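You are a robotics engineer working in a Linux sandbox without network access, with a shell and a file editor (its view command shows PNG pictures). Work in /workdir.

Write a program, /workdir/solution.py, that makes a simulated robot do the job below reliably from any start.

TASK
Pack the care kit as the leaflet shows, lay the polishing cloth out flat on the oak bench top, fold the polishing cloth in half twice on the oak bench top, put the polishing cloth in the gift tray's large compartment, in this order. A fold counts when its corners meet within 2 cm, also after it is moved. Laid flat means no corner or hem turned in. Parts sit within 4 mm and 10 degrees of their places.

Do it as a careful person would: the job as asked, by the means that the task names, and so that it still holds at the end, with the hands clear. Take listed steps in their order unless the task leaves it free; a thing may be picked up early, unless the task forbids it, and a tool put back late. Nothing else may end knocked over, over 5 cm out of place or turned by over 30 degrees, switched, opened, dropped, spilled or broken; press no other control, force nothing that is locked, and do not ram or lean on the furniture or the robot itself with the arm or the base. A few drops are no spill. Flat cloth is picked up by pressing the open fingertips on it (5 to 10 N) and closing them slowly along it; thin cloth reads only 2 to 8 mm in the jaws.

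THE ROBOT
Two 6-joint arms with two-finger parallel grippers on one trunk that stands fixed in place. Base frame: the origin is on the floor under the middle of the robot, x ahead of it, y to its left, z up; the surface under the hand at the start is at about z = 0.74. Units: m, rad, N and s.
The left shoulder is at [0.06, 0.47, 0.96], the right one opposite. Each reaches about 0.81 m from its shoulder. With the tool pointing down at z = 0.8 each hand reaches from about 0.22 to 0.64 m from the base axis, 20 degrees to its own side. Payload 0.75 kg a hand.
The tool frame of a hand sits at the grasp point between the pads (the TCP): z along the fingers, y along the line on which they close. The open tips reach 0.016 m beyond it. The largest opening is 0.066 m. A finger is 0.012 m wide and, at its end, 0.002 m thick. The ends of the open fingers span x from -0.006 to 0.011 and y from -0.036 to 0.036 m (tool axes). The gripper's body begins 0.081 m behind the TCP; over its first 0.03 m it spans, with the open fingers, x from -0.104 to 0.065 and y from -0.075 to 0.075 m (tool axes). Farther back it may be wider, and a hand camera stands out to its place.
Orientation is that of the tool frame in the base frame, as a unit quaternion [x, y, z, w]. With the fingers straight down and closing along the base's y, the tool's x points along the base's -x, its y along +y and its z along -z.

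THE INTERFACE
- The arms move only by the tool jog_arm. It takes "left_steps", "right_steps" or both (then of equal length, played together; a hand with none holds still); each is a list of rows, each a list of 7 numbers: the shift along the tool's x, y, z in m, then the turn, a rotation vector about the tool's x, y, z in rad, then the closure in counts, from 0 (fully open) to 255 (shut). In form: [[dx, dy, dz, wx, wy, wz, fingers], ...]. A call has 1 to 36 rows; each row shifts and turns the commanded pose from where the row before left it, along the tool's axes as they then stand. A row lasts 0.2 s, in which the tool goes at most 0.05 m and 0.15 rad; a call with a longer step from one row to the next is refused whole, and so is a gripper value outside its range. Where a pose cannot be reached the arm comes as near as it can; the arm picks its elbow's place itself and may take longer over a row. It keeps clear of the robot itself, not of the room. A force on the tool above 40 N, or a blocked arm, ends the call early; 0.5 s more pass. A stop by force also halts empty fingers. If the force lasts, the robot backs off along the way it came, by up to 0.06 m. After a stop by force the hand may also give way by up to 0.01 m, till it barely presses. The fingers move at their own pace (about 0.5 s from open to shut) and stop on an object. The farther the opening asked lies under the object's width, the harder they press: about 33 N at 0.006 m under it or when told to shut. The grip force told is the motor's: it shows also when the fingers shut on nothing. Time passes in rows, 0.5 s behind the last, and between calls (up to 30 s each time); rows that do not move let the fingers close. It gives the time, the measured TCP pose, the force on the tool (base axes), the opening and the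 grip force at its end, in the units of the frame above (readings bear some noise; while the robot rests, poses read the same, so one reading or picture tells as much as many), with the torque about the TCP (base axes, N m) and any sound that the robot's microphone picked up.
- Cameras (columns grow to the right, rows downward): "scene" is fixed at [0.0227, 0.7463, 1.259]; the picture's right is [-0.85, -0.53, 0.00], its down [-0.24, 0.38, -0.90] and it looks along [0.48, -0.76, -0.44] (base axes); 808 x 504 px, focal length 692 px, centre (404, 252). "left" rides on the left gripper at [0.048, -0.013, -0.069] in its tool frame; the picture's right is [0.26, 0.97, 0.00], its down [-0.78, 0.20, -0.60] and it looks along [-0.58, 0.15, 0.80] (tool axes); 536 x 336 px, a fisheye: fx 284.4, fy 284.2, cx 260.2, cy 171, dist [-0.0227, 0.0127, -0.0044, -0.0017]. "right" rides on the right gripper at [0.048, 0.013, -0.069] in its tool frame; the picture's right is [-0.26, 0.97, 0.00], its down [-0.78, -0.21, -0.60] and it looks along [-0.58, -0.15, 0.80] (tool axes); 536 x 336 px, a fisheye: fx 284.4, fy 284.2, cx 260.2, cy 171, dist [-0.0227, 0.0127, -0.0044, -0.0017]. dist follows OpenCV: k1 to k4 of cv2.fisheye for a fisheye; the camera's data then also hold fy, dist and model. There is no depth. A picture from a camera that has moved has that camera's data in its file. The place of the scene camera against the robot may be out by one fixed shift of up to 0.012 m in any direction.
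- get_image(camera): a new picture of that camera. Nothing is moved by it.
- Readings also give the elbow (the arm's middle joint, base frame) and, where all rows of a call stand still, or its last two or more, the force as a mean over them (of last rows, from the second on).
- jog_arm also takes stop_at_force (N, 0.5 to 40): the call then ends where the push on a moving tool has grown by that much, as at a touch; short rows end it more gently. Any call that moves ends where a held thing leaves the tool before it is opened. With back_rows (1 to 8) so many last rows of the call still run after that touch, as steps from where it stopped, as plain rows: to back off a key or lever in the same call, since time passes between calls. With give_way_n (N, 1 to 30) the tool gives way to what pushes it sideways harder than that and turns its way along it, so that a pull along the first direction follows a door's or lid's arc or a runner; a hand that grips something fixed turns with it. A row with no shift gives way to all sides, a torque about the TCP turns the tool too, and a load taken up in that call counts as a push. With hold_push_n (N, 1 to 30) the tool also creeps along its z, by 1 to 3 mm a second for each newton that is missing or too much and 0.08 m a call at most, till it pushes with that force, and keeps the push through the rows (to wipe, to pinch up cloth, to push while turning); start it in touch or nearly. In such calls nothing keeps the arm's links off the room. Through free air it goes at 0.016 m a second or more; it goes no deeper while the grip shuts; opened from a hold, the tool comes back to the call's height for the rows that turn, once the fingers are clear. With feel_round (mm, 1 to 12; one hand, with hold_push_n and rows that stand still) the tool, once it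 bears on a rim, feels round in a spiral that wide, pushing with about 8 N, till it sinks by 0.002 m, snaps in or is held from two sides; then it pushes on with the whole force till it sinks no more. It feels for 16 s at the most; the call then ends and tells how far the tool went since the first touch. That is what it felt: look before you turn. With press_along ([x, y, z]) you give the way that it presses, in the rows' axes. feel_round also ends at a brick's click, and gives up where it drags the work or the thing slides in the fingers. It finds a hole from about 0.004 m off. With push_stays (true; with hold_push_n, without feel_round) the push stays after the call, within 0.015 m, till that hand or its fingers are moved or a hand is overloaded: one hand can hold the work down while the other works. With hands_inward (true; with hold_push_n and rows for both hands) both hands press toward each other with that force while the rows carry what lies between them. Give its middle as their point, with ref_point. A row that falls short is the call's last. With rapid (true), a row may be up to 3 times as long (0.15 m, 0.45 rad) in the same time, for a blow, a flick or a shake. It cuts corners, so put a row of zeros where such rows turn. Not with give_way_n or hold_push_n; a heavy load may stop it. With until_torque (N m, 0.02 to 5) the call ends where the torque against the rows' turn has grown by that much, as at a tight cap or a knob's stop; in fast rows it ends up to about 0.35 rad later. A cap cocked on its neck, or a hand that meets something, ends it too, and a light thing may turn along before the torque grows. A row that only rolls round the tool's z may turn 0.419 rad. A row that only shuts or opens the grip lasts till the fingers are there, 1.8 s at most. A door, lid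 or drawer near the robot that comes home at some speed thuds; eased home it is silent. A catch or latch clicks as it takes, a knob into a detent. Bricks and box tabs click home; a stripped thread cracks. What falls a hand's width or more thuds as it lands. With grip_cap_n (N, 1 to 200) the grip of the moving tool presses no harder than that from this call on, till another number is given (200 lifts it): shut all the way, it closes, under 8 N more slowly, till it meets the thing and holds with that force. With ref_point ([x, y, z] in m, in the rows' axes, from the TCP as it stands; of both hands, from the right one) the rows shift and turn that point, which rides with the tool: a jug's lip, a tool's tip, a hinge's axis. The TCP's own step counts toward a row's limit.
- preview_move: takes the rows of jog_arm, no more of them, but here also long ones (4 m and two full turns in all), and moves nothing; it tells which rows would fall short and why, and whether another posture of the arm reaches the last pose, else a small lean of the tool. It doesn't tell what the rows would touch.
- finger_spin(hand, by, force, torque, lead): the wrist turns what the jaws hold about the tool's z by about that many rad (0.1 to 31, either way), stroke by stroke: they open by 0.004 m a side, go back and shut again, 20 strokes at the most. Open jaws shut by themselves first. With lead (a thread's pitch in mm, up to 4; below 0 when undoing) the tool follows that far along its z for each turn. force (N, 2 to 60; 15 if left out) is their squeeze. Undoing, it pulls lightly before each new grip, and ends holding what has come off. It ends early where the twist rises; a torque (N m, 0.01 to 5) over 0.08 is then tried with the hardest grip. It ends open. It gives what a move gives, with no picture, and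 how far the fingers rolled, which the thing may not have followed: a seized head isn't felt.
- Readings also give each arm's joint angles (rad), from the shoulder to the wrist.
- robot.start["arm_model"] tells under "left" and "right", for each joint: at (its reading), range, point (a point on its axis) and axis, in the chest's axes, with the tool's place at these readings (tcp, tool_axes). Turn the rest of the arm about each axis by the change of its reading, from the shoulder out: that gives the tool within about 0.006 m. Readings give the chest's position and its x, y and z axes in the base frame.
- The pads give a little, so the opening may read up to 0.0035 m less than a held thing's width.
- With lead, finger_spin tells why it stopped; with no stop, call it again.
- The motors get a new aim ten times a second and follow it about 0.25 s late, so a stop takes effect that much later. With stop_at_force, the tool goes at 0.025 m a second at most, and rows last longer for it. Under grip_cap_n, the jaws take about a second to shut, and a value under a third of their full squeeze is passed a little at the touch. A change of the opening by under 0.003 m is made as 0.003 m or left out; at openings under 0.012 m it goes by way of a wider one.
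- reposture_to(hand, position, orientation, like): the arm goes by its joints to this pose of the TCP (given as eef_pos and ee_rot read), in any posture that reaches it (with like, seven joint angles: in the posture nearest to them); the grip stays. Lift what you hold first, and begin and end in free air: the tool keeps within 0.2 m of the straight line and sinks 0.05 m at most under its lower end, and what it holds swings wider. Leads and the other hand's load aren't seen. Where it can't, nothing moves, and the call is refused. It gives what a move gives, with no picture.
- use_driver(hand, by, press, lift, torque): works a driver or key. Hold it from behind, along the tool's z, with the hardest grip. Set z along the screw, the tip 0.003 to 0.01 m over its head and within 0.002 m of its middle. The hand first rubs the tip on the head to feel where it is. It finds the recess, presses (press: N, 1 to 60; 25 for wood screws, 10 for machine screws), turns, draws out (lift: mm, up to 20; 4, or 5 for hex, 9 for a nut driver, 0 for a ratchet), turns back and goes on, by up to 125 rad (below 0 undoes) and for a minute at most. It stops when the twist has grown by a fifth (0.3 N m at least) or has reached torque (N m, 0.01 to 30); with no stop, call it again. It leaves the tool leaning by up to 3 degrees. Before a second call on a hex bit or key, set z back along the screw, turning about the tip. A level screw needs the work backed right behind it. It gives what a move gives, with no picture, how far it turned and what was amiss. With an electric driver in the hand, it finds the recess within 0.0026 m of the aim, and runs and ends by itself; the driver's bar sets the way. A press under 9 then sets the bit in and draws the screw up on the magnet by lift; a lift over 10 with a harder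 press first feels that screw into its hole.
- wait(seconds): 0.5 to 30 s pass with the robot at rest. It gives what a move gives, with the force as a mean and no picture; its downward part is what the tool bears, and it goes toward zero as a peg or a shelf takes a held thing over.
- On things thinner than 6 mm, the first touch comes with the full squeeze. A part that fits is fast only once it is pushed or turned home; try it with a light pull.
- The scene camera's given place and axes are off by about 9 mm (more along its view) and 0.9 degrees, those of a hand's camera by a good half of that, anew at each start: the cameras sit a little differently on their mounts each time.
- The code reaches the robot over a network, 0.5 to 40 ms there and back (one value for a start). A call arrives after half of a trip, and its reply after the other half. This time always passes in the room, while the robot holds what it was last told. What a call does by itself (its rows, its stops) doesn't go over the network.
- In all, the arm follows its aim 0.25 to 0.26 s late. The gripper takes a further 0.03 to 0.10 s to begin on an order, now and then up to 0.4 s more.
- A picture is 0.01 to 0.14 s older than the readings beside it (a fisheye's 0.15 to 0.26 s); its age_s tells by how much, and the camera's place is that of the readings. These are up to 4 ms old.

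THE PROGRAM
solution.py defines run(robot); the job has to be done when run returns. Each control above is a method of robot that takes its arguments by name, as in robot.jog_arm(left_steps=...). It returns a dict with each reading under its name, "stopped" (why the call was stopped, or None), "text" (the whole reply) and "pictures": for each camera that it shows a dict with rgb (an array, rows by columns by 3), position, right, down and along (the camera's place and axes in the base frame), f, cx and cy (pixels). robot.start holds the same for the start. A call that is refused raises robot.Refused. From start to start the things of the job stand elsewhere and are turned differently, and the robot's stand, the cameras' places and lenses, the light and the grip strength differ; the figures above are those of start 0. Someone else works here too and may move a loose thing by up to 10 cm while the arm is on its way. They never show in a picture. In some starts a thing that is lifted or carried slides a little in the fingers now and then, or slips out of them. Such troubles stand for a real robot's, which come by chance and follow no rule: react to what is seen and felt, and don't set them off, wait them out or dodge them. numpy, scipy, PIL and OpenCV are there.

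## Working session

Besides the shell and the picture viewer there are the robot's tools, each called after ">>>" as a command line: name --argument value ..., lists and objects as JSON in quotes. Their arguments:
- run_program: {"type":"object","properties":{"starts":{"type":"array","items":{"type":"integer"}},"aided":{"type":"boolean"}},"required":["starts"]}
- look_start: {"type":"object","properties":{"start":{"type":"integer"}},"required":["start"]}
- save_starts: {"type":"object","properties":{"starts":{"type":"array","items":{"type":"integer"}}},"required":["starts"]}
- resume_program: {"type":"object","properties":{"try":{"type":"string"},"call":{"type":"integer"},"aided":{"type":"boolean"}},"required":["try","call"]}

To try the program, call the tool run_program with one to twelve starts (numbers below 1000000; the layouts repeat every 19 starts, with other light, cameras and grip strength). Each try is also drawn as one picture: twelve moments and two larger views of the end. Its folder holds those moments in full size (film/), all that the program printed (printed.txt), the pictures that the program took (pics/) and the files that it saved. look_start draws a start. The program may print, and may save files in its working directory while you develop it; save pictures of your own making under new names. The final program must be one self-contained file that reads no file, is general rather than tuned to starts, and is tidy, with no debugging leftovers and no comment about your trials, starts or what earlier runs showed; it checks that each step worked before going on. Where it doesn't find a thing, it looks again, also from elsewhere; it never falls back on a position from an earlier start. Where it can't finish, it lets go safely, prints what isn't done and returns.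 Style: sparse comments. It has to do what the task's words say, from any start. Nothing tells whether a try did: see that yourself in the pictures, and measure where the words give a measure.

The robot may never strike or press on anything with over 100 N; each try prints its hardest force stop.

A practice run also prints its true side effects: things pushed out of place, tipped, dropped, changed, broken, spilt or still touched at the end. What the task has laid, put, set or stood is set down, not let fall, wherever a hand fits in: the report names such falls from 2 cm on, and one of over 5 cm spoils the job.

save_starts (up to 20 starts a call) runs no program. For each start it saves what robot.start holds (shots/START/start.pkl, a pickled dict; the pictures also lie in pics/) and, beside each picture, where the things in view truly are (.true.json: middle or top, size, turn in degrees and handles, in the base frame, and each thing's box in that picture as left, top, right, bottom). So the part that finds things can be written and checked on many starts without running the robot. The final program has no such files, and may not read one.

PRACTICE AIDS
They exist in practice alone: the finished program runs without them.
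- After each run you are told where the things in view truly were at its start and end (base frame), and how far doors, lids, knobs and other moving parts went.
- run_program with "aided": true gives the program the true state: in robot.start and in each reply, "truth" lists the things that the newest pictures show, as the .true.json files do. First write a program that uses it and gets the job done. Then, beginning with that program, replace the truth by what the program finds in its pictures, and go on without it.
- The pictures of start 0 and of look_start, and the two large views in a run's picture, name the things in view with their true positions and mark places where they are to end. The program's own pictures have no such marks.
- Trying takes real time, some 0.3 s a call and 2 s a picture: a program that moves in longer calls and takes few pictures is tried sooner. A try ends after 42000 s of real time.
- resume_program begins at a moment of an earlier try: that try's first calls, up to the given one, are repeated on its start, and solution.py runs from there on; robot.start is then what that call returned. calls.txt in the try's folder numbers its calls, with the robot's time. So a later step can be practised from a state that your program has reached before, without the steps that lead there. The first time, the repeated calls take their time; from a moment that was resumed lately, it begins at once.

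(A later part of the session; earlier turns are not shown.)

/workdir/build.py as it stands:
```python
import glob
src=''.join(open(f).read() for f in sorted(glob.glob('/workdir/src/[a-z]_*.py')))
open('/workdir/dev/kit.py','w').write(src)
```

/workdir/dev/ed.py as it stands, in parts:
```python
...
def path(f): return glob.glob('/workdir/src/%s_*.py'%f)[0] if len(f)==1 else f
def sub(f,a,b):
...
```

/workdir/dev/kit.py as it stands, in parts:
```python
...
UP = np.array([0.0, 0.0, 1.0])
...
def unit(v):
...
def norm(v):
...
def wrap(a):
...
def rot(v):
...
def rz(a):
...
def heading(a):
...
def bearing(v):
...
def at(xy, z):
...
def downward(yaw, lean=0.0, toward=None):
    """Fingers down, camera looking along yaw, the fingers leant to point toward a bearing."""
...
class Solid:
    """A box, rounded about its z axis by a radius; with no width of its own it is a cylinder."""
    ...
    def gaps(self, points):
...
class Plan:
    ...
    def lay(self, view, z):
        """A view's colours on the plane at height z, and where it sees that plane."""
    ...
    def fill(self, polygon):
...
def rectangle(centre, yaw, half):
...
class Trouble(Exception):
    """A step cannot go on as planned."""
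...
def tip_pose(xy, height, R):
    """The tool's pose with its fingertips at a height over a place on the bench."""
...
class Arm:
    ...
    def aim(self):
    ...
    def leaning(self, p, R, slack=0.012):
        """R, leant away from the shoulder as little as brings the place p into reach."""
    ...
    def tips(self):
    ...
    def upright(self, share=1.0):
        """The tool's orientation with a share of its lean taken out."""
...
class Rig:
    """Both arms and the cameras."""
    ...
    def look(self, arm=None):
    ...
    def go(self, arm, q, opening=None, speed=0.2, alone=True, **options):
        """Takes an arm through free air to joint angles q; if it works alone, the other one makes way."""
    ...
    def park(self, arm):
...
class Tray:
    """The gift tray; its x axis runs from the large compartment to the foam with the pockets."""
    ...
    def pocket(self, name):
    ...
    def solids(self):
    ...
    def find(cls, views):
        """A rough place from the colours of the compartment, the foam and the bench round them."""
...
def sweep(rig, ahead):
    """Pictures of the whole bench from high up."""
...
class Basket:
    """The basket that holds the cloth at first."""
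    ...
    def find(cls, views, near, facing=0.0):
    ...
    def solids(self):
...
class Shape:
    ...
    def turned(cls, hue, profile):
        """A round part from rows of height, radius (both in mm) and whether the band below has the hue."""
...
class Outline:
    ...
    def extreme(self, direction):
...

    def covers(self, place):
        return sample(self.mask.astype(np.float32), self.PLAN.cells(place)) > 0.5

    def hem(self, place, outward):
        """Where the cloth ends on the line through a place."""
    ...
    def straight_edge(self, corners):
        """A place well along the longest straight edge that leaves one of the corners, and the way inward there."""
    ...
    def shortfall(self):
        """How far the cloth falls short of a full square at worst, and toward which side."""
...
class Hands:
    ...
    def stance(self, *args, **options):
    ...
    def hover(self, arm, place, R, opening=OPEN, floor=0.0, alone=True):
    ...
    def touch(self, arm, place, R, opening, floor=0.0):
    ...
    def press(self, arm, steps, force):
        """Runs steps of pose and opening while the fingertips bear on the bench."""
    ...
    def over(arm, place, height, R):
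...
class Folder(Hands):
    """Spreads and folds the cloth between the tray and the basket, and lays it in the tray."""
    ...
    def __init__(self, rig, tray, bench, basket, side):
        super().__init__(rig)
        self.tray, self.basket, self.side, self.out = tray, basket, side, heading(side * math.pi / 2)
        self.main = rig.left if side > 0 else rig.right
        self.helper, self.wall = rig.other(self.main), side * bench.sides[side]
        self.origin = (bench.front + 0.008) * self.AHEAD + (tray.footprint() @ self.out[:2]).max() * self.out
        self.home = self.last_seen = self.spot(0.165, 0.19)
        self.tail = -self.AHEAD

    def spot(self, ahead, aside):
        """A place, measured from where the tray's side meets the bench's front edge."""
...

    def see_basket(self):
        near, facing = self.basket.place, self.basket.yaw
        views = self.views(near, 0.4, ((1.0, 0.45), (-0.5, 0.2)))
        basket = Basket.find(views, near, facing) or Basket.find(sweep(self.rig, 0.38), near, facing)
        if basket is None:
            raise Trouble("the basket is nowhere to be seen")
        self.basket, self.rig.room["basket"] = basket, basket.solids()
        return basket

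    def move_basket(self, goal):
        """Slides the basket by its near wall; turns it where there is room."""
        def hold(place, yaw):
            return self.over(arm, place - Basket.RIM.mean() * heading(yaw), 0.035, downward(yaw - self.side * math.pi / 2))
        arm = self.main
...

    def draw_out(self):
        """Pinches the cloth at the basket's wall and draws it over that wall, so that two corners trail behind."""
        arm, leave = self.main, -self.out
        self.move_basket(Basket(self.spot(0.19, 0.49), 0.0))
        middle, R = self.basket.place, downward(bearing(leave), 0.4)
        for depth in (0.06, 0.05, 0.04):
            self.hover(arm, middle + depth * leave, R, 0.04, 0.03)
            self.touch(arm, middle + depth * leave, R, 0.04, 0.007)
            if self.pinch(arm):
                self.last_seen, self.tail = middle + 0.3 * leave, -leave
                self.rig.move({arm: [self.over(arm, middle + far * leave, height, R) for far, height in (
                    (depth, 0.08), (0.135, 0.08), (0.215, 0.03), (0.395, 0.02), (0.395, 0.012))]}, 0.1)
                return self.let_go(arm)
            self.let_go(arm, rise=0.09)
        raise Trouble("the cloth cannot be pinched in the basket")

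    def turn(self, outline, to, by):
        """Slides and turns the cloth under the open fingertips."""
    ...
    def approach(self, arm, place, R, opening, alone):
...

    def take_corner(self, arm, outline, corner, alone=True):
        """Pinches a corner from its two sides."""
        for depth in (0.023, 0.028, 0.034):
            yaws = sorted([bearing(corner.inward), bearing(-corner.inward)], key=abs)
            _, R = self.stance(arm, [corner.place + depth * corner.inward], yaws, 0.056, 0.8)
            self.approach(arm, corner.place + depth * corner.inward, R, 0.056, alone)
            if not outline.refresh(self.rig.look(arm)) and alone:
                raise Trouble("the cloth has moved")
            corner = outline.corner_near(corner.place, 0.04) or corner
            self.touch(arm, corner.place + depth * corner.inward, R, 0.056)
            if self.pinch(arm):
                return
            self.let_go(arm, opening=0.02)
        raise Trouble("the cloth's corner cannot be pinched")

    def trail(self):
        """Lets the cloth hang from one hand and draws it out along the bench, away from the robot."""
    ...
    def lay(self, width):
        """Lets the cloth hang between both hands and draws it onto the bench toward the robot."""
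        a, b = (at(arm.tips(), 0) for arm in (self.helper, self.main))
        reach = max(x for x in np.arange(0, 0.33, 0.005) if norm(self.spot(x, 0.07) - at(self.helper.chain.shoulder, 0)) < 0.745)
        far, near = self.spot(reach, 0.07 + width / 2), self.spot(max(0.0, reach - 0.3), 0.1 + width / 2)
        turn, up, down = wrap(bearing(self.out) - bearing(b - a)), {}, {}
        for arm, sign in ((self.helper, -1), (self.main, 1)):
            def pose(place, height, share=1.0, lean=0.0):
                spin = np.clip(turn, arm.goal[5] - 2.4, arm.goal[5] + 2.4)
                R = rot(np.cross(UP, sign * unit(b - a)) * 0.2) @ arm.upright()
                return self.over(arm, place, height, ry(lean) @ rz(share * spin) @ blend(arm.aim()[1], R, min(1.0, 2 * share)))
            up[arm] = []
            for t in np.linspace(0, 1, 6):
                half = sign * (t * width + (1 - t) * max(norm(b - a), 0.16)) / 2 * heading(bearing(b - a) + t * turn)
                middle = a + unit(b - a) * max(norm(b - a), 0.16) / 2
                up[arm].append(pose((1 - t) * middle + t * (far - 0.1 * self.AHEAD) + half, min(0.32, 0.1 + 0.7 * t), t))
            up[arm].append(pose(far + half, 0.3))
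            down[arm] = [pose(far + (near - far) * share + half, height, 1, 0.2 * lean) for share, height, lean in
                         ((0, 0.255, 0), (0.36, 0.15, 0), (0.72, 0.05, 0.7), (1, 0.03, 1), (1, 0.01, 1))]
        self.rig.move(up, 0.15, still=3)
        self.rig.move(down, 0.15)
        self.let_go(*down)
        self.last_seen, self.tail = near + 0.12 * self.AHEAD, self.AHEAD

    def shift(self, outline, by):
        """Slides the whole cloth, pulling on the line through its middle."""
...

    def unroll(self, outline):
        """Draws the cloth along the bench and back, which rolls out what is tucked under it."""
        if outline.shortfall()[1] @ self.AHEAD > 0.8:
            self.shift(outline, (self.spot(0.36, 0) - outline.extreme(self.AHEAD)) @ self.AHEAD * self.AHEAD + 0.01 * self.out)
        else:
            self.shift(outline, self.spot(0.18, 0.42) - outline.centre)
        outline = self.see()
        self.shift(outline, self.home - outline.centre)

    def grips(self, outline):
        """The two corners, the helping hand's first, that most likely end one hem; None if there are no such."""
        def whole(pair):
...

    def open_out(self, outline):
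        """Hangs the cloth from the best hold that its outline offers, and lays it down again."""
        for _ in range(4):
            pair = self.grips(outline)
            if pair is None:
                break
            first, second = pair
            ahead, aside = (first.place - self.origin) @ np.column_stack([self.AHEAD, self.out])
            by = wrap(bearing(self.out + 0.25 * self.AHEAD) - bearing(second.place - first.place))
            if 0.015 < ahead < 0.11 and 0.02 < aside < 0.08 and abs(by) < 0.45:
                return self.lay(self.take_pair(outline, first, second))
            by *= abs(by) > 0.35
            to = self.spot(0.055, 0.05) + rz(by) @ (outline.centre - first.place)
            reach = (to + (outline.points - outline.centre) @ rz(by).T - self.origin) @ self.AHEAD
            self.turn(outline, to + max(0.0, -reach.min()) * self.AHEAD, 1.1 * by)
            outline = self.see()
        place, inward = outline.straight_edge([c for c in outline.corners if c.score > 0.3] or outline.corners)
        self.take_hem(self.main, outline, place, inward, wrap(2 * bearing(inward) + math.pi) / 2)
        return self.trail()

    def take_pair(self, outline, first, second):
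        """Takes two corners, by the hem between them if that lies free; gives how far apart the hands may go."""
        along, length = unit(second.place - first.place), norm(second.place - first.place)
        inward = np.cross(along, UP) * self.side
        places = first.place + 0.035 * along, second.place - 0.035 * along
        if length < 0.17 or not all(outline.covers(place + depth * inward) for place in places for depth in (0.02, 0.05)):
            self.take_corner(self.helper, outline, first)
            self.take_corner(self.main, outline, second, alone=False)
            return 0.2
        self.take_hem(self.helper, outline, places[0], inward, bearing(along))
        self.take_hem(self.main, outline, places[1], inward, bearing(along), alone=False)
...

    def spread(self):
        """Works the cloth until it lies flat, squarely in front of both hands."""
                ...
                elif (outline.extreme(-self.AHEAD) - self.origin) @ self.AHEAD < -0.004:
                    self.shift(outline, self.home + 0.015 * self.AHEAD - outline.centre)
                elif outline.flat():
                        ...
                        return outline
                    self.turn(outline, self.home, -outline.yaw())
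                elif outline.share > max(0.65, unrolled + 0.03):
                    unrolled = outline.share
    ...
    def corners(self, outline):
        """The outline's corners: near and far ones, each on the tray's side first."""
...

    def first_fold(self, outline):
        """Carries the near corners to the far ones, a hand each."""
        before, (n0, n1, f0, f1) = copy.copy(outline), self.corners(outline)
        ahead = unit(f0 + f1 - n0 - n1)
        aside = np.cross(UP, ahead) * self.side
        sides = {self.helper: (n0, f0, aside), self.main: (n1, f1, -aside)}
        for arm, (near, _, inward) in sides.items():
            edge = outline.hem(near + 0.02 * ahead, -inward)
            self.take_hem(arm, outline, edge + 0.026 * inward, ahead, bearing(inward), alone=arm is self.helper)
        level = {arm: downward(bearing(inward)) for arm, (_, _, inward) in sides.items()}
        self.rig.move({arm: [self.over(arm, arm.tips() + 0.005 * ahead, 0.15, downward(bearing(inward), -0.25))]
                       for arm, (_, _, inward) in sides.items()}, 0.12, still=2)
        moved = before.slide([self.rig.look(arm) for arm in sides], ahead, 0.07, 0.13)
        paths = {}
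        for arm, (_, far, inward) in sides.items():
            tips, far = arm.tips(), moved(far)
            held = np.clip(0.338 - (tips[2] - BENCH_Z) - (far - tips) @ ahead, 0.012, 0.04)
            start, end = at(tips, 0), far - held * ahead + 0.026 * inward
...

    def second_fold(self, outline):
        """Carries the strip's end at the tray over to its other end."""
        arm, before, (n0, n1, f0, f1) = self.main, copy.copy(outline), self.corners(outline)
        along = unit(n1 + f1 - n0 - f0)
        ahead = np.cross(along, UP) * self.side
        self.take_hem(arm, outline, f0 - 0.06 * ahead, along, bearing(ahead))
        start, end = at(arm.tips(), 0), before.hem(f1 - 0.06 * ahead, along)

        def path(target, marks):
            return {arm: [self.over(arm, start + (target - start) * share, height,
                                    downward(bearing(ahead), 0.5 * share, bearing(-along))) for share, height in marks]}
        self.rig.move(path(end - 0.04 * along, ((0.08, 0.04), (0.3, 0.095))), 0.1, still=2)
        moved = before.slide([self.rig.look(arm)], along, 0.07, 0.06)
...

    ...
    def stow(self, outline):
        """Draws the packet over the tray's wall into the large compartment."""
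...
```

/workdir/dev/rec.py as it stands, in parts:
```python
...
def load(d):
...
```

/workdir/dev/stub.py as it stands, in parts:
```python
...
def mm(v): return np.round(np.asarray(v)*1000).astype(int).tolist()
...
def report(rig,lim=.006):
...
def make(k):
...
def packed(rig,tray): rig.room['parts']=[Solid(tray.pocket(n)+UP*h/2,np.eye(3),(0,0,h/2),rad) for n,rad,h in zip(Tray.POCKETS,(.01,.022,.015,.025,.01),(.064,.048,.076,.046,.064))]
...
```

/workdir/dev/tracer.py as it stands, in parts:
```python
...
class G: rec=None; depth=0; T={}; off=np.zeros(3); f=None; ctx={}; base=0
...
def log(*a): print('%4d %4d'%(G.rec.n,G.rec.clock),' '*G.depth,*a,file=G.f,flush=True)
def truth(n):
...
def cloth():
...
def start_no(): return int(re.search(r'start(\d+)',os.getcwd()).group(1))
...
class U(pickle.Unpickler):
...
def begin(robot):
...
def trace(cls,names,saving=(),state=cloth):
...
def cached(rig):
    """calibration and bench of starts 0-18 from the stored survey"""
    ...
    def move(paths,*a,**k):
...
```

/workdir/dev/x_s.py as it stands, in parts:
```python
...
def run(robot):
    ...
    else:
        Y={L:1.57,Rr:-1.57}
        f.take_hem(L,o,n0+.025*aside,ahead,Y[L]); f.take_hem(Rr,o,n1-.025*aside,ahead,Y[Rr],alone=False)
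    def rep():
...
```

View /workdir/tmp/m.png

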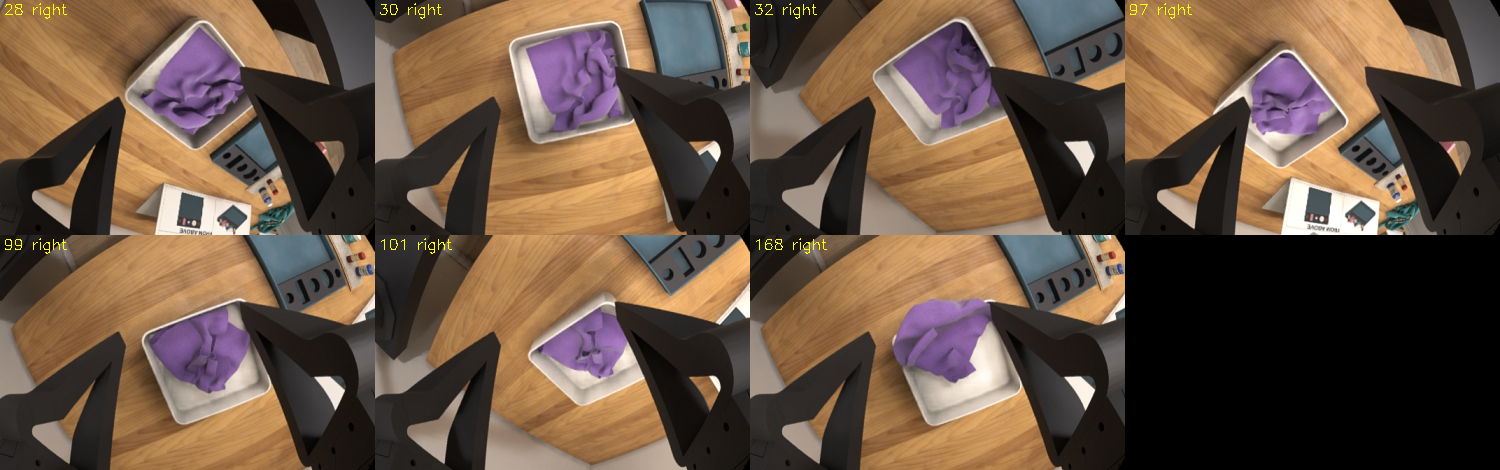

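```bash
cd /workdir && sed -n '/^class Basket/,$p' src/g_bench.py && grep -n "def sweep" -A16 src/f_survey.py && grep -n "def is_cloth" -A4 src/f_survey.py && grep -n "def is_wood" -A9 src/b_view.py
```

```text
class Basket:
    """The basket that holds the cloth at first."""
    RIM, HEIGHT = np.array([0.093, 0.098]), 0.06

    def __init__(self, place, yaw):
        self.place, self.yaw = place, yaw

    @classmethod
    def find(cls, views, near, facing=0.0):
        plan = Plan(near[:2] - 0.25, near[:2] + 0.25, 0.002)
        light = mosaic(plan, views, BENCH_Z + cls.HEIGHT - 0.001, lambda c: c[..., 2])
        ridge = light - cv2.morphologyEx(light, cv2.MORPH_OPEN, disc(3))
        place, yaw, score = fit_box(plan, np.minimum(ridge / 15, 1), cls.RIM, filled=False)
        return cls(place, facing + wrap(4 * (yaw - facing)) / 4) if score > 0.45 else None

    def footprint(self, margin=0.0):
        return rectangle(self.place, self.yaw, self.RIM + margin)

    def solids(self):
        return walls(self.place, self.yaw, self.RIM + 0.003, self.HEIGHT, 0.007)
37:def sweep(rig, ahead):
38-    """Pictures of the whole bench from high up."""
39-    views = []
40-    for aside, leans in ((0.2, (-0.12, 0.25, 0.6)), (0.46, (0.6, 0.25, -0.12))):
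41-        for lean in leans:
42-            tracks = {}
43-            for arm in rig.arms:
44-                R = downward(0, lean)
45-                tracks[arm] = [arm.solve(np.array([ahead, aside * arm.outward, 1.27]) + arm.chain.hand * R[:, 2], R)]
46-            rig.follow(tracks, opening=OPEN, still=1)
47-            views += [rig.look(arm) for arm in rig.arms]
48-    return views
49-
50-
51-def survey(rig):
52-    """Finds the tray and calibrates the arms on it; gives the tray and all the pictures taken."""
53-    views, tray = [], None
3:def is_cloth(c):
4-    r, g, b = c[..., 0], c[..., 1], c[..., 2]
5-    return (b > 1.16 * g + 2) & (r > 1.08 * g) & (b > 0.97 * r) & (b < 1.7 * r)
6-
7-
42:def is_wood(c):
43-    r, g, b = c[..., 0], c[..., 1], c[..., 2]
44-    return (r > 1.65 * b) & (g > 0.56 * r) & (g < 0.86 * r) & (g > 1.2 * b) & (r > 55)
45-
46-
47-def is_tray(c):
48-    r, g, b = c[..., 0], c[..., 1], c[..., 2]
49-    return (b > 1.15 * r + 3) & (b > 1.0 * g) & (b < 1.4 * g) & (g > 1.1 * r) & (r > 0.42 * b)
50-
51-
```

```bash
cd /workdir/dev && cat > a.py <<'E'
from ed import *
fn('l','pinch','''
    def pinch(self, arm, drift=0 * UP):
        """Shuts the fingers along the bench, the one toward `drift` staying put, and tries the hold with a short lift."""
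        (p, R), opening = arm.aim(), arm.opening
        widths = [opening] * 2 + list(np.linspace(opening, 0, 7)) + [0, 0]
        self.press(arm, [((p + drift * (opening - width) / 2, R), width) for width in widths], 5)
        arm.opening = 0.0
        with contextlib.suppress(Stopped):
            self.lift(arm, rise=0.018, still=2)
            return self.holds(arm)
        return False
''')
fn('l','lift','''
    def lift(self, *arms, rise=0.07, **options):
        poses = {arm: (arm.aim()[0] + rise * UP, arm.aim()[1]) for arm in arms}
        self.rig.move({arm: [(p, arm.leaning(p, R, 0.004))] for arm, (p, R) in poses.items()}, 0.12, **options)
''')
fn('l','drag','''
    def drag(self, arm, start, end, twist=0.0):
        """Slides the cloth with the fingertips pressed on it."""
        yaw = bearing(start - arm.chain.shoulder) - twist / 2
        _, R = self.stance(arm, [start, end], [yaw, yaw + math.pi / 2, yaw - math.pi / 2], 0.012, 0.4)
        self.hover(arm, start, R, 0.012)
        self.touch(arm, start, R, 0.012)
        shares = np.r_[0, np.linspace(0, 1, int(norm(end - start) / 0.012) + 3), 1]
        self.press(arm, [(tip_pose(start + t * (end - start), 0.003, R @ rz(-t * twist)), 0.012) for t in shares], 2)
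        self.lift(arm)
''')
fn('l','see_basket','''
    def see_basket(self):
        near, facing = self.basket.place, self.basket.yaw
        basket = Basket.find(self.views(near, 0.4, ((1.0, 0.45), (-0.5, 0.2))), near, facing)
        if basket is None:
            views = sweep(self.rig, 0.38)
            for ahead, aside in itertools.product((0.2, 0.42), (0.2, 0.42)):
                basket = basket or Basket.find(views, self.spot(ahead, aside), facing)
        if basket is None:
            raise Trouble("the basket is nowhere to be seen")
        self.basket, self.rig.room["basket"] = basket, basket.solids()
        return basket
''')
fn('l','draw_out','''
    OFFSET, PATH = 0.0, ((0.06, 0.08), (0.135, 0.08), (0.215, 0.03), (0.395, 0.02), (0.395, 0.012))

    def draw_out(self):
        """Pinches the cloth at the basket's wall and draws it over that wall, so that two corners trail behind."""
        arm, leave = self.main, -self.out
        self.move_basket(Basket(self.spot(0.19, 0.49), 0.0))
        middle, R = self.basket.place + self.OFFSET * self.AHEAD, downward(bearing(leave), 0.4)
        for depth in (0.06, 0.05, 0.04):
            self.hover(arm, middle + depth * leave, R, 0.04, 0.03)
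            self.touch(arm, middle + depth * leave, R, 0.04, 0.007)
            if self.pinch(arm):
                self.last_seen, self.tail = middle + 0.3 * leave, -leave
                self.rig.move({arm: [self.over(arm, middle + far * leave, height, R) for far, height in self.PATH]}, 0.1)
                self.let_go(arm, rise=0.09)
                return self.see_basket()
            self.let_go(arm)
        raise Trouble("the cloth cannot be pinched in the basket")
''')
fn('l','take_corner','')
fn('l','shift','''
    def tow(self, outline, to, by=0.0):
        """Slides the cloth's middle to a place, pulling where the cloth swings round by about the angle wanted."""
        way, length = unit(to - outline.centre), norm(to - outline.centre)
        arms = outline.inside(0.035) - outline.centre
        arms = arms[arms @ way > 0.45 * (arms @ way).max()]
        radii, before = np.linalg.norm(arms, axis=1), np.arctan2(np.cross(way, arms)[:, 2], arms @ way)
        turns = 2 * np.arctan(np.tan(before / 2) * np.exp(-length * radii / (radii ** 2 + 0.013 * outline.share))) - before
        best = np.argmin(np.abs(turns - by) - 1.5 * arms @ way)
        self.drag(self.main, outline.centre + arms[best], to + rz(turns[best]) @ arms[best], turns[best])
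        self.last_seen, self.tail = to, rz(turns[best]) @ self.tail

    def clear_place(self, outline, to, by=0.0):
        """The nearest place for the cloth's middle that keeps it on the bench and off the tray when turned."""
        points = to + np.vstack([(outline.points - outline.centre) @ rz(t * by).T for t in (0.5, 0.75, 1)]) - self.origin
        return to + max(0.0, 0.002 - (points @ self.AHEAD).min()) * self.AHEAD + max(0.0, 0.02 - (points @ self.out).min()) * self.out
''')
fn('l','unroll','''
    def unroll(self, outline):
        """Draws the cloth away from where it falls short, which rolls out what is tucked under it."""
        ahead, aside = outline.shortfall()[1] @ np.column_stack([self.AHEAD, self.out])
        legs = [self.spot(0.185 - 0.04 * np.sign(ahead), 0.41), self.home + 0.005 * self.AHEAD]
        if aside > 0:
            legs = [self.spot(0.185 + 0.03 * np.sign(ahead), 0.41), self.spot(0.195 - 0.03 * np.sign(ahead), 0.19)]
        self.tow(outline, legs[0], -outline.yaw())
        outline = self.see()
        self.tow(outline, self.clear_place(outline, legs[1], -outline.yaw()), -outline.yaw())
''')
fn('l','open_out','''
    def open_out(self, outline):
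        """Hangs the cloth from the best hold that its outline offers, and lays it down again."""
        for _ in range(9):
            pair = self.grips(outline)
            if pair is None:
                break
            first, second = pair
            self.tail = unit(first.place + second.place - 2 * outline.centre)
            ahead, aside = (first.place - self.origin) @ np.column_stack([self.AHEAD, self.out])
            by = wrap(bearing(self.out + 0.25 * self.AHEAD) - bearing(second.place - first.place))
            if 0.005 < ahead < 0.11 and 0.015 < aside < 0.085 and abs(by) < 0.45:
                return self.lay(self.take_pair(outline, first, second))
            by *= abs(by) > 0.35
            if outline.share > 0.62 and by:
                there = self.spot(0.19, 0.4 if (outline.centre - self.origin) @ self.out < 0.3 else 0.19)
                self.tow(outline, self.clear_place(outline, there, np.clip(by, -0.7, 0.7)), by)
            else:
                to = self.spot(0.055, 0.05) + rz(by) @ (outline.centre - first.place)
                self.turn(outline, self.clear_place(outline, to, by), 1.1 * by)
            outline = self.see()
        place, inward = outline.straight_edge([c for c in outline.corners if c.score > 0.3] or outline.corners)
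        self.take_hem(self.main, outline, place, inward, heading(wrap(2 * bearing(inward) + math.pi) / 2), least=0.031)
        return self.trail()
''')
fn('l','take_pair','''
    def take_pair(self, outline, first, second):
        """Takes a hem at both its corners; gives how far apart the hands may go."""
        along, length = unit(second.place - first.place), norm(second.place - first.place)
        inward, insets = np.cross(along, UP) * self.side, [0.02 if c.angle > 1.25 else 0.028 for c in (first, second)]
        self.take_hem(self.helper, outline, first.place + insets[0] * along, inward, along)
        self.take_hem(self.main, outline, second.place - insets[1] * along, inward, -along, alone=False)
        return min(0.268, max(0.23, length + 0.015)) - sum(insets)
''')
sub('l','''        reach = max(x for x in np.arange(0, 0.33, 0.005) if norm(self.spot(x, 0.07) - at(self.helper.chain.shoulder, 0)) < 0.745)
        far, near = self.spot(reach, 0.07 + width / 2), self.spot(max(0.0, reach - 0.3), 0.1 + width / 2)''',
'''        reach = max(x for x in np.arange(0, 0.33, 0.005) if norm(self.spot(x, 0.07) - at(self.helper.chain.shoulder, 0)) < 0.745)
        far, near = self.spot(reach, 0.07 + width / 2), self.spot(max(-0.025, reach - 0.3), 0.09 + width / 2)''')
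sub('l','''        self.let_go(*down)
        self.last_seen, self.tail = near + 0.12 * self.AHEAD, self.AHEAD''','''        self.let_go(*down, opening=0.03)
        self.last_seen, self.tail = near + 0.12 * self.AHEAD, -self.AHEAD
        outline = self.see()
        self.tow(outline, outline.centre + (self.spot(0.36, 0) - outline.extreme(self.AHEAD)) @ self.AHEAD * self.AHEAD, -outline.yaw())''')
sub('l','self.shift(outline, self.home + 0.015 * self.AHEAD - outline.centre)','self.tow(outline, self.clear_place(outline, self.home) + 0.015 * self.AHEAD)')
sub('l','self.home = self.last_seen = self.spot(0.165, 0.19)','self.home = self.last_seen = self.spot(0.158, 0.185)')
sub('l','''                    self.turn(outline, self.home, -outline.yaw())
''','''                    if abs(outline.yaw()) > 0.3:
                        self.unroll(outline)
                    else:
                        (self.tow if norm(self.home - outline.centre) > 0.04 else self.turn)(outline, self.home, -outline.yaw())
''')
sub('l','unrolled + 0.03','unrolled + 0.02')
fn('l','take_hem','''
    def take_hem(self, arm, outline, place, inward, along, inset=0.0, alone=True, least=0.022, layers=1):
        """Pinches a hem with one finger on the cloth and one beside it; gives the length of cloth in the jaws.

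        With an inset, `place` is a corner and the hold lies that far along the hem from it."""
        def middle():
            start = outline.hem(place + 0.014 * inward, -along) if inset else place
            return outline.hem(start + inset * along, -inward) + (bite - opening / 2) * inward
        for bite in least + np.array([0, 0.002, 0.005, 0.009, 0.014]):
            opening = bite + 0.007
            R = rot(np.cross(inward, UP) * (0.06 * layers - 0.03)) @ self.stance(arm, [middle()], [bearing(along)], opening, 0.2)[1]
            self.approach(arm, middle(), R, 0.05, alone)
            if not outline.refresh(self.rig.look(arm)):
                raise Trouble("the cloth has moved")
            self.touch(arm, middle(), R, opening)
            if self.pinch(arm, inward) and arm.width > 0.0032 * (layers - 1):
                return bite
            self.let_go(arm, opening=0.02, rise=0.03)
        raise Trouble("the cloth's hem cannot be pinched")

    def turn_over(self, before, holds, way, slid, roll=0.0):
        """Swings held hems round the fold line and lays them on their places, which `holds` gives with the bites."""
        facing = {arm: bearing(-arm.upright()[:, 0]) for arm in holds}
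        for angles in ((1.5, 1.0), (0.65, 0.3, 0.0)):
            moved = before.slide([self.rig.look(arm) for arm in holds], way, 0.07, slid)
            self.rig.move({arm: [self.over(arm, moved(place) + (radius * math.cos(a) - 0.14) * way, 0.013 + radius * math.sin(a),
                                           downward(facing[arm], roll * math.cos(a), bearing(-way)))
                                 for a in angles for radius in [0.133 - bite - 0.012 * math.sin(a)]]
                           for arm, (place, bite) in holds.items()}, 0.1, still=1)
        self.let_go(*holds, opening=0.025)
        self.last_seen = moved(before.hem(before.centre + 0.13 * way, way)) - 0.07 * way
''')
fn('l','first_fold','''
    def first_fold(self, outline):
        """Carries the near corners to the far ones, a hand each; lifting them draws the far ones into reach."""
        before, (n0, n1, f0, f1) = copy.copy(outline), self.corners(outline)
        ahead = unit(f0 + f1 - n0 - n1)
        aside = np.cross(UP, ahead) * self.side
        sides = {self.helper: (n0, aside), self.main: (n1, -aside)}
        bites = {arm: self.take_hem(arm, outline, corner, ahead, along, 0.016, arm is self.helper)
                 for arm, (corner, along) in sides.items()}
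        middle = (self.main.tips() + self.helper.tips()) / 2
        half = min(0.12, norm(self.main.tips() - middle))
        self.rig.move({arm: [self.over(arm, middle - half * along, 0.165, downward(bearing(along)))]
                       for arm, (_, along) in sides.items()}, 0.12, still=2)
        middle = (before.hem(f0 - 0.014 * ahead, -aside) + before.hem(f1 - 0.014 * ahead, aside)) / 2
        holds = {arm: (before.hem(middle - half * along, ahead), bites[arm]) for arm, (_, along) in sides.items()}
        self.turn_over(before, holds, ahead, 0.15)
''')
fn('l','second_fold','''
    def second_fold(self, outline):
        """Carries the strip's end at the tray over to its other end."""
        arm, before, (n0, n1, f0, f1) = self.main, copy.copy(outline), self.corners(outline)
        along = unit(n1 + f1 - n0 - f0)
        ahead = np.cross(along, UP) * self.side
        bite = self.take_hem(arm, outline, f0, along, -ahead, 0.05, least=0.025, layers=2)
        self.rig.move({arm: [self.over(arm, arm.tips() + far * along, height, arm.upright())
                             for far, height in ((0.015, 0.05), (0.055, 0.095))]}, 0.1, still=2)
        place = before.hem(before.hem(f1 - 0.014 * along, ahead) - 0.05 * ahead, along)
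        self.turn_over(before, {arm: (place, bite)}, along, 0.06, 0.5)
''')
sub('k','''    def covers(self, place):''','''    def inside(self, margin):
        """Places on the cloth that keep a margin from its edge, or as much of one as there is."""
        depth = cv2.distanceTransform(self.mask.astype(np.uint8), cv2.DIST_L2, 5) * self.PLAN.cell
        places = self.PLAN.xy[depth >= min(margin, 0.7 * depth.max())]
        return np.column_stack([places, np.zeros(len(places))])

    def covers(self, place):''')
E
python3 a.py && cd .. && python3 build.py && cat > dev/x_cloth.py <<'E'
import sys; sys.path[:0]=['/workdir/dev']
from tracer import *
trace(Folder,'see see_basket draw_out take_middle trail lay turn tow open_out spread recover take_hem first_fold second_fold take_spine stow',saving=('see',))
_see=Folder.see
def see(s,*a,**k):
    if G.rec.clock>LIMIT and G.rec.tag!='': raise SystemError('time')
    return _see(s,*a,**k)
Folder.see=see; LIMIT=520
def C(): return np.array(truth('polishing cloth')['own_corners'])+G.off
_pinch=Folder.pinch
def pinch(s,arm,*a):
    r=_pinch(s,arm,*a); s.rig.look(arm); c=C()-arm.tips(); log('pinch',arm.side,r,'%.1f'%(arm.width*1000),mm(min(c,key=norm))); return r
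Folder.pinch=pinch
_let=Folder.let_go
def let_go(s,*arms,**k):
    if G.rec.tag in ('first_fold','second_fold','lay'): s.rig.look(arms[-1]); log('release',*[mm(a.tips()-[0,0,.74]) for a in arms],cloth())
    _let(s,*arms,**k)
Folder.let_go=let_go
def extra(f,o):
    for c in f.corners(o)[2:]: f.views(c,.2,((0,0.0),(0,-.6),(1.5,.6),(-1.5,.6)))
    log('extra',cloth()); return o
PATHS=[Folder.PATH,((.06,.1),(.135,.12),(.24,.08),(.33,.03),(.395,.02),(.395,.012)),((.06,.13),(.13,.17),(.22,.14),(.34,.04),(.395,.02),(.395,.012))]
@guarded
def run(robot):
    rig=Rig(begin(robot)); tray,bench,basket=cached(rig); k=start_no()
    Folder.PATH=PATHS[k%3]; Folder.OFFSET=(0,-.015,-.03,-.015)[k//3%4]
    rig.room['parts']=[Solid(tray.pocket(n)+UP*h/2,np.eye(3),(0,0,h/2),rad) for n,rad,h in zip(Tray.POCKETS,(.01,.022,.015,.025,.01),(.064,.048,.076,.046,.064))]
    f=Folder(rig,tray,bench,basket,-1); G.ctx=dict(f=f,home=basket,quiet=('basket','walls'))
    f.last_seen=basket.place
    f.first_fold(f.spread())
    f.second_fold(extra(f,f.see(.3)))
    f.stow(extra(f,f.see(.25)))
    f.see(.25)
E
cp dev/x_cloth.py solution.py; cat > dev/a.py <<'E'
from stub import *
class O(Outline):
    def __init__(s,c,half,yaw=0):
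        s.z=.742; s.blur=np.zeros(s.PLAN.shape,np.float32); s.trace(s.PLAN.fill(rectangle(c,yaw,np.array(half)))); s.hidden=[]
    def refresh(s,v): return True
    def slide(s,v,way,d,far): return lambda p:p-way*(.075 if far>.1 else .01)
for k in (0,6,3):
    rig,tray,bench,basket=make(k); packed(rig,tray); rig.look=lambda a=None:None
    f=Folder(rig,tray,bench,basket,-1); f.basket=Basket(f.spot(.47,.45),0.); rig.room['basket']=f.basket.solids()
    flat=lambda yaw=0:O(f.home,(.137,.137),yaw); f.see=lambda *a:(rig.park(f.helper),flat())[1]
    for name,fn in dict(unroll=lambda:f.unroll(flat()),lay=lambda:f.open_out(flat()),f1=lambda:f.first_fold(flat()),f1b=lambda:f.first_fold(flat(.09)),f1c=lambda:f.first_fold(flat(-.09)),
        f2=lambda:f.second_fold(O(f.spot(.14,.185),(.07,.137))),stow=lambda:f.stow(O(f.spot(.14,.25),(.07,.07)))).items():
        try: rig.park(f.helper); rig.park(f.main); fn(); print(k,name,report(rig))
        except Trouble as e: print(k,name,e,getattr(Arm,'why',''))
E
cd dev && python3 a.py
```

```text
0 unroll {}
0 lay {}
0 f1 {}
0 f1b {}
0 f1c {}
0 f2 the cloth's hem cannot be pinched 
0 stow {'tray': 3}
6 unroll {}
6 lay the hand has no room at the cloth 
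6 f1 the hand has no room at the cloth 
6 f1b the hand has no room at the cloth 
6 f1c the hand has no room at the cloth 
6 f2 the cloth's hem cannot be pinched 
6 stow {'tray': 5}
3 unroll {'walls': -6}
3 lay {}
3 f1 {}
3 f1b {}
3 f1c {}
3 f2 the cloth's hem cannot be pinched 
3 stow {'tray': 4}
```

```bash
cd /workdir && sed -n '/^class Bench/,/^class Basket/p' src/g_bench.py | head -48; cd dev; cat > b.py <<'E'
from stub import *
for k in range(0,19,2):
    bench,basket=pickle.load(open('/workdir/tmp/bench%d.pkl'%k,'rb')); print(k,mm(bench.front),{s:mm(v) for s,v in bench.sides.items()},{n:len(s) for n,s in bench.solids.items()},[[mm(min(s.gaps(np.array([[x,y,.745]])).min() for n,so in bench.solids.items() if n not in('bench','walls') for s in so)) for y in (-.07,-.15)] for x in (.58,.62)])
E
python3 b.py
```

```text
class Bench:
    """The bench's edges and what stands on it besides the kit."""
    PLAN = Plan((0.1, -0.95), (1.15, 0.95), 0.004)
    LEAFLET, BOARD = np.array([0.0965, 0.21, 0.1325]), np.array([0.15, 0.0375, 0.004])

    def __init__(self, views, tray):
        plan = self.PLAN
        wood = mosaic(plan, views, BENCH_Z, is_wood)
        lit = mosaic(plan, views, BENCH_Z, lambda c: is_wood(c) & (c[..., 0] > 125))
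        x, y = plan.xy[0, :, 0], plan.xy[:, 0, 1]
        self.front = self.ends(x, lit.mean(0), tray.footprint(0.015)[:, 0])[0]
        self.back = self.ends(x, np.percentile(wood, 85, axis=0), tray.footprint()[:, 0])[1]
        right, left = self.ends(y, wood[:, x > self.front].mean(1), tray.footprint(0.2)[:, 1])
        self.sides = {-1: right, 1: left}
        self.solids = {"walls": [Solid((0.7, y + side * 0.1, 1), np.eye(3), (1, 0.1, 1)) for side, y in self.sides.items()]}
        covered = (wood < 0.2) & plan.fill([(self.front, right), (self.back, right), (self.back, left), (self.front, left)])
        covered &= ~plan.fill(tray.footprint(0.004))
        place, yaw, score = fit_box(plan, covered * (1 - 0.3 * x), self.LEAFLET[:2] - (0.02, 0))
        if score > 0.4:
            place += 0.02 * heading(yaw)
            lean = math.atan2(self.LEAFLET[0], self.LEAFLET[2])
            self.solids["leaflet"] = [
                Solid(at(place, BENCH_Z + self.LEAFLET[2]), rz(yaw) @ ry(lean), (0.003, 0.213, norm(self.LEAFLET[::2]))),
                Solid(at(place + 0.06 * heading(yaw), BENCH_Z), rz(yaw), (0.05, 0.213, self.LEAFLET[2]))]
            covered &= ~plan.fill(rectangle(place + 0.2 * heading(yaw), yaw, self.LEAFLET[:2] + (0.205, 0.06)))
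        bulky = morph(morph(covered, cv2.MORPH_CLOSE, 2), cv2.MORPH_OPEN, 16)
        raised = mosaic(plan, views, BENCH_Z + 2 * self.BOARD[2], is_wood) < 0.3
        place, yaw, score = fit_box(plan, raised & morph(covered & ~bulky, cv2.MORPH_DILATE, 3), self.BOARD[:2] - 0.004)
        if score > 0.5:
            self.solids["board"] = [Solid(at(place, BENCH_Z + self.BOARD[2]), rz(yaw), self.BOARD)]
        count, labels = cv2.connectedComponents(bulky.astype(np.uint8))
        cloth, self.solids["clutter"] = mosaic(plan, views, BENCH_Z, is_cloth), []
        for k in range(1, count):
            if cloth[labels == k].mean() < 0.1:
                middle, size, degrees = cv2.minAreaRect((plan.xy[labels == k] * 1000).astype(np.float32))
                self.solids["clutter"].append(Solid(at(np.array(middle) / 1000, BENCH_Z), rz(math.radians(degrees)),
                                                    (size[0] / 2000 + 0.03, size[1] / 2000 + 0.03, 0.08)))

    @staticmethod
    def ends(places, wood, within):
        """Where the wood begins and ends on either side of a stretch."""
        rise = ndimage.gaussian_filter1d(wood, 1, order=1)
        return places[np.argmax(rise * (places < within.min()))], places[np.argmin(rise * (places > within.max()))]


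class Basket:
0 252 {-1: -630, 1: 806} {'walls': 2, 'leaflet': 2, 'board': 1, 'clutter': 1} [[126, 176], [92, 154]]
2 244 {-1: -634, 1: 806} {'walls': 2, 'leaflet': 2, 'board': 1, 'clutter': 1} [[113, 133], [73, 101]]
4 240 {-1: -630, 1: 810} {'walls': 2, 'leaflet': 2, 'board': 1, 'clutter': 1} [[79, 144], [55, 132]]
6 188 {-1: -630, 1: 810} {'walls': 2, 'leaflet': 2, 'board': 1, 'clutter': 1} [[100, 120], [61, 87]]
8 248 {-1: -638, 1: 810} {'walls': 2, 'leaflet': 2, 'board': 1, 'clutter': 1} [[139, 153], [100, 113]]
10 248 {-1: -642, 1: 806} {'walls': 2, 'leaflet': 2, 'board': 1, 'clutter': 1} [[77, 72], [37, 33]]
12 252 {-1: -630, 1: 810} {'walls': 2, 'leaflet': 2, 'board': 1, 'clutter': 1} [[90, 115], [51, 87]]
14 192 {-1: -626, 1: 810} {'walls': 2, 'leaflet': 2, 'board': 1, 'clutter': 1} [[56, 108], [20, 95]]
16 248 {-1: -634, 1: 806} {'walls': 2, 'leaflet': 2, 'board': 1, 'clutter': 1} [[92, 90], [52, 50]]
18 248 {-1: -630, 1: 806} {'walls': 2, 'leaflet': 2, 'board': 1, 'clutter': 1} [[119, 181], [92, 165]]
```

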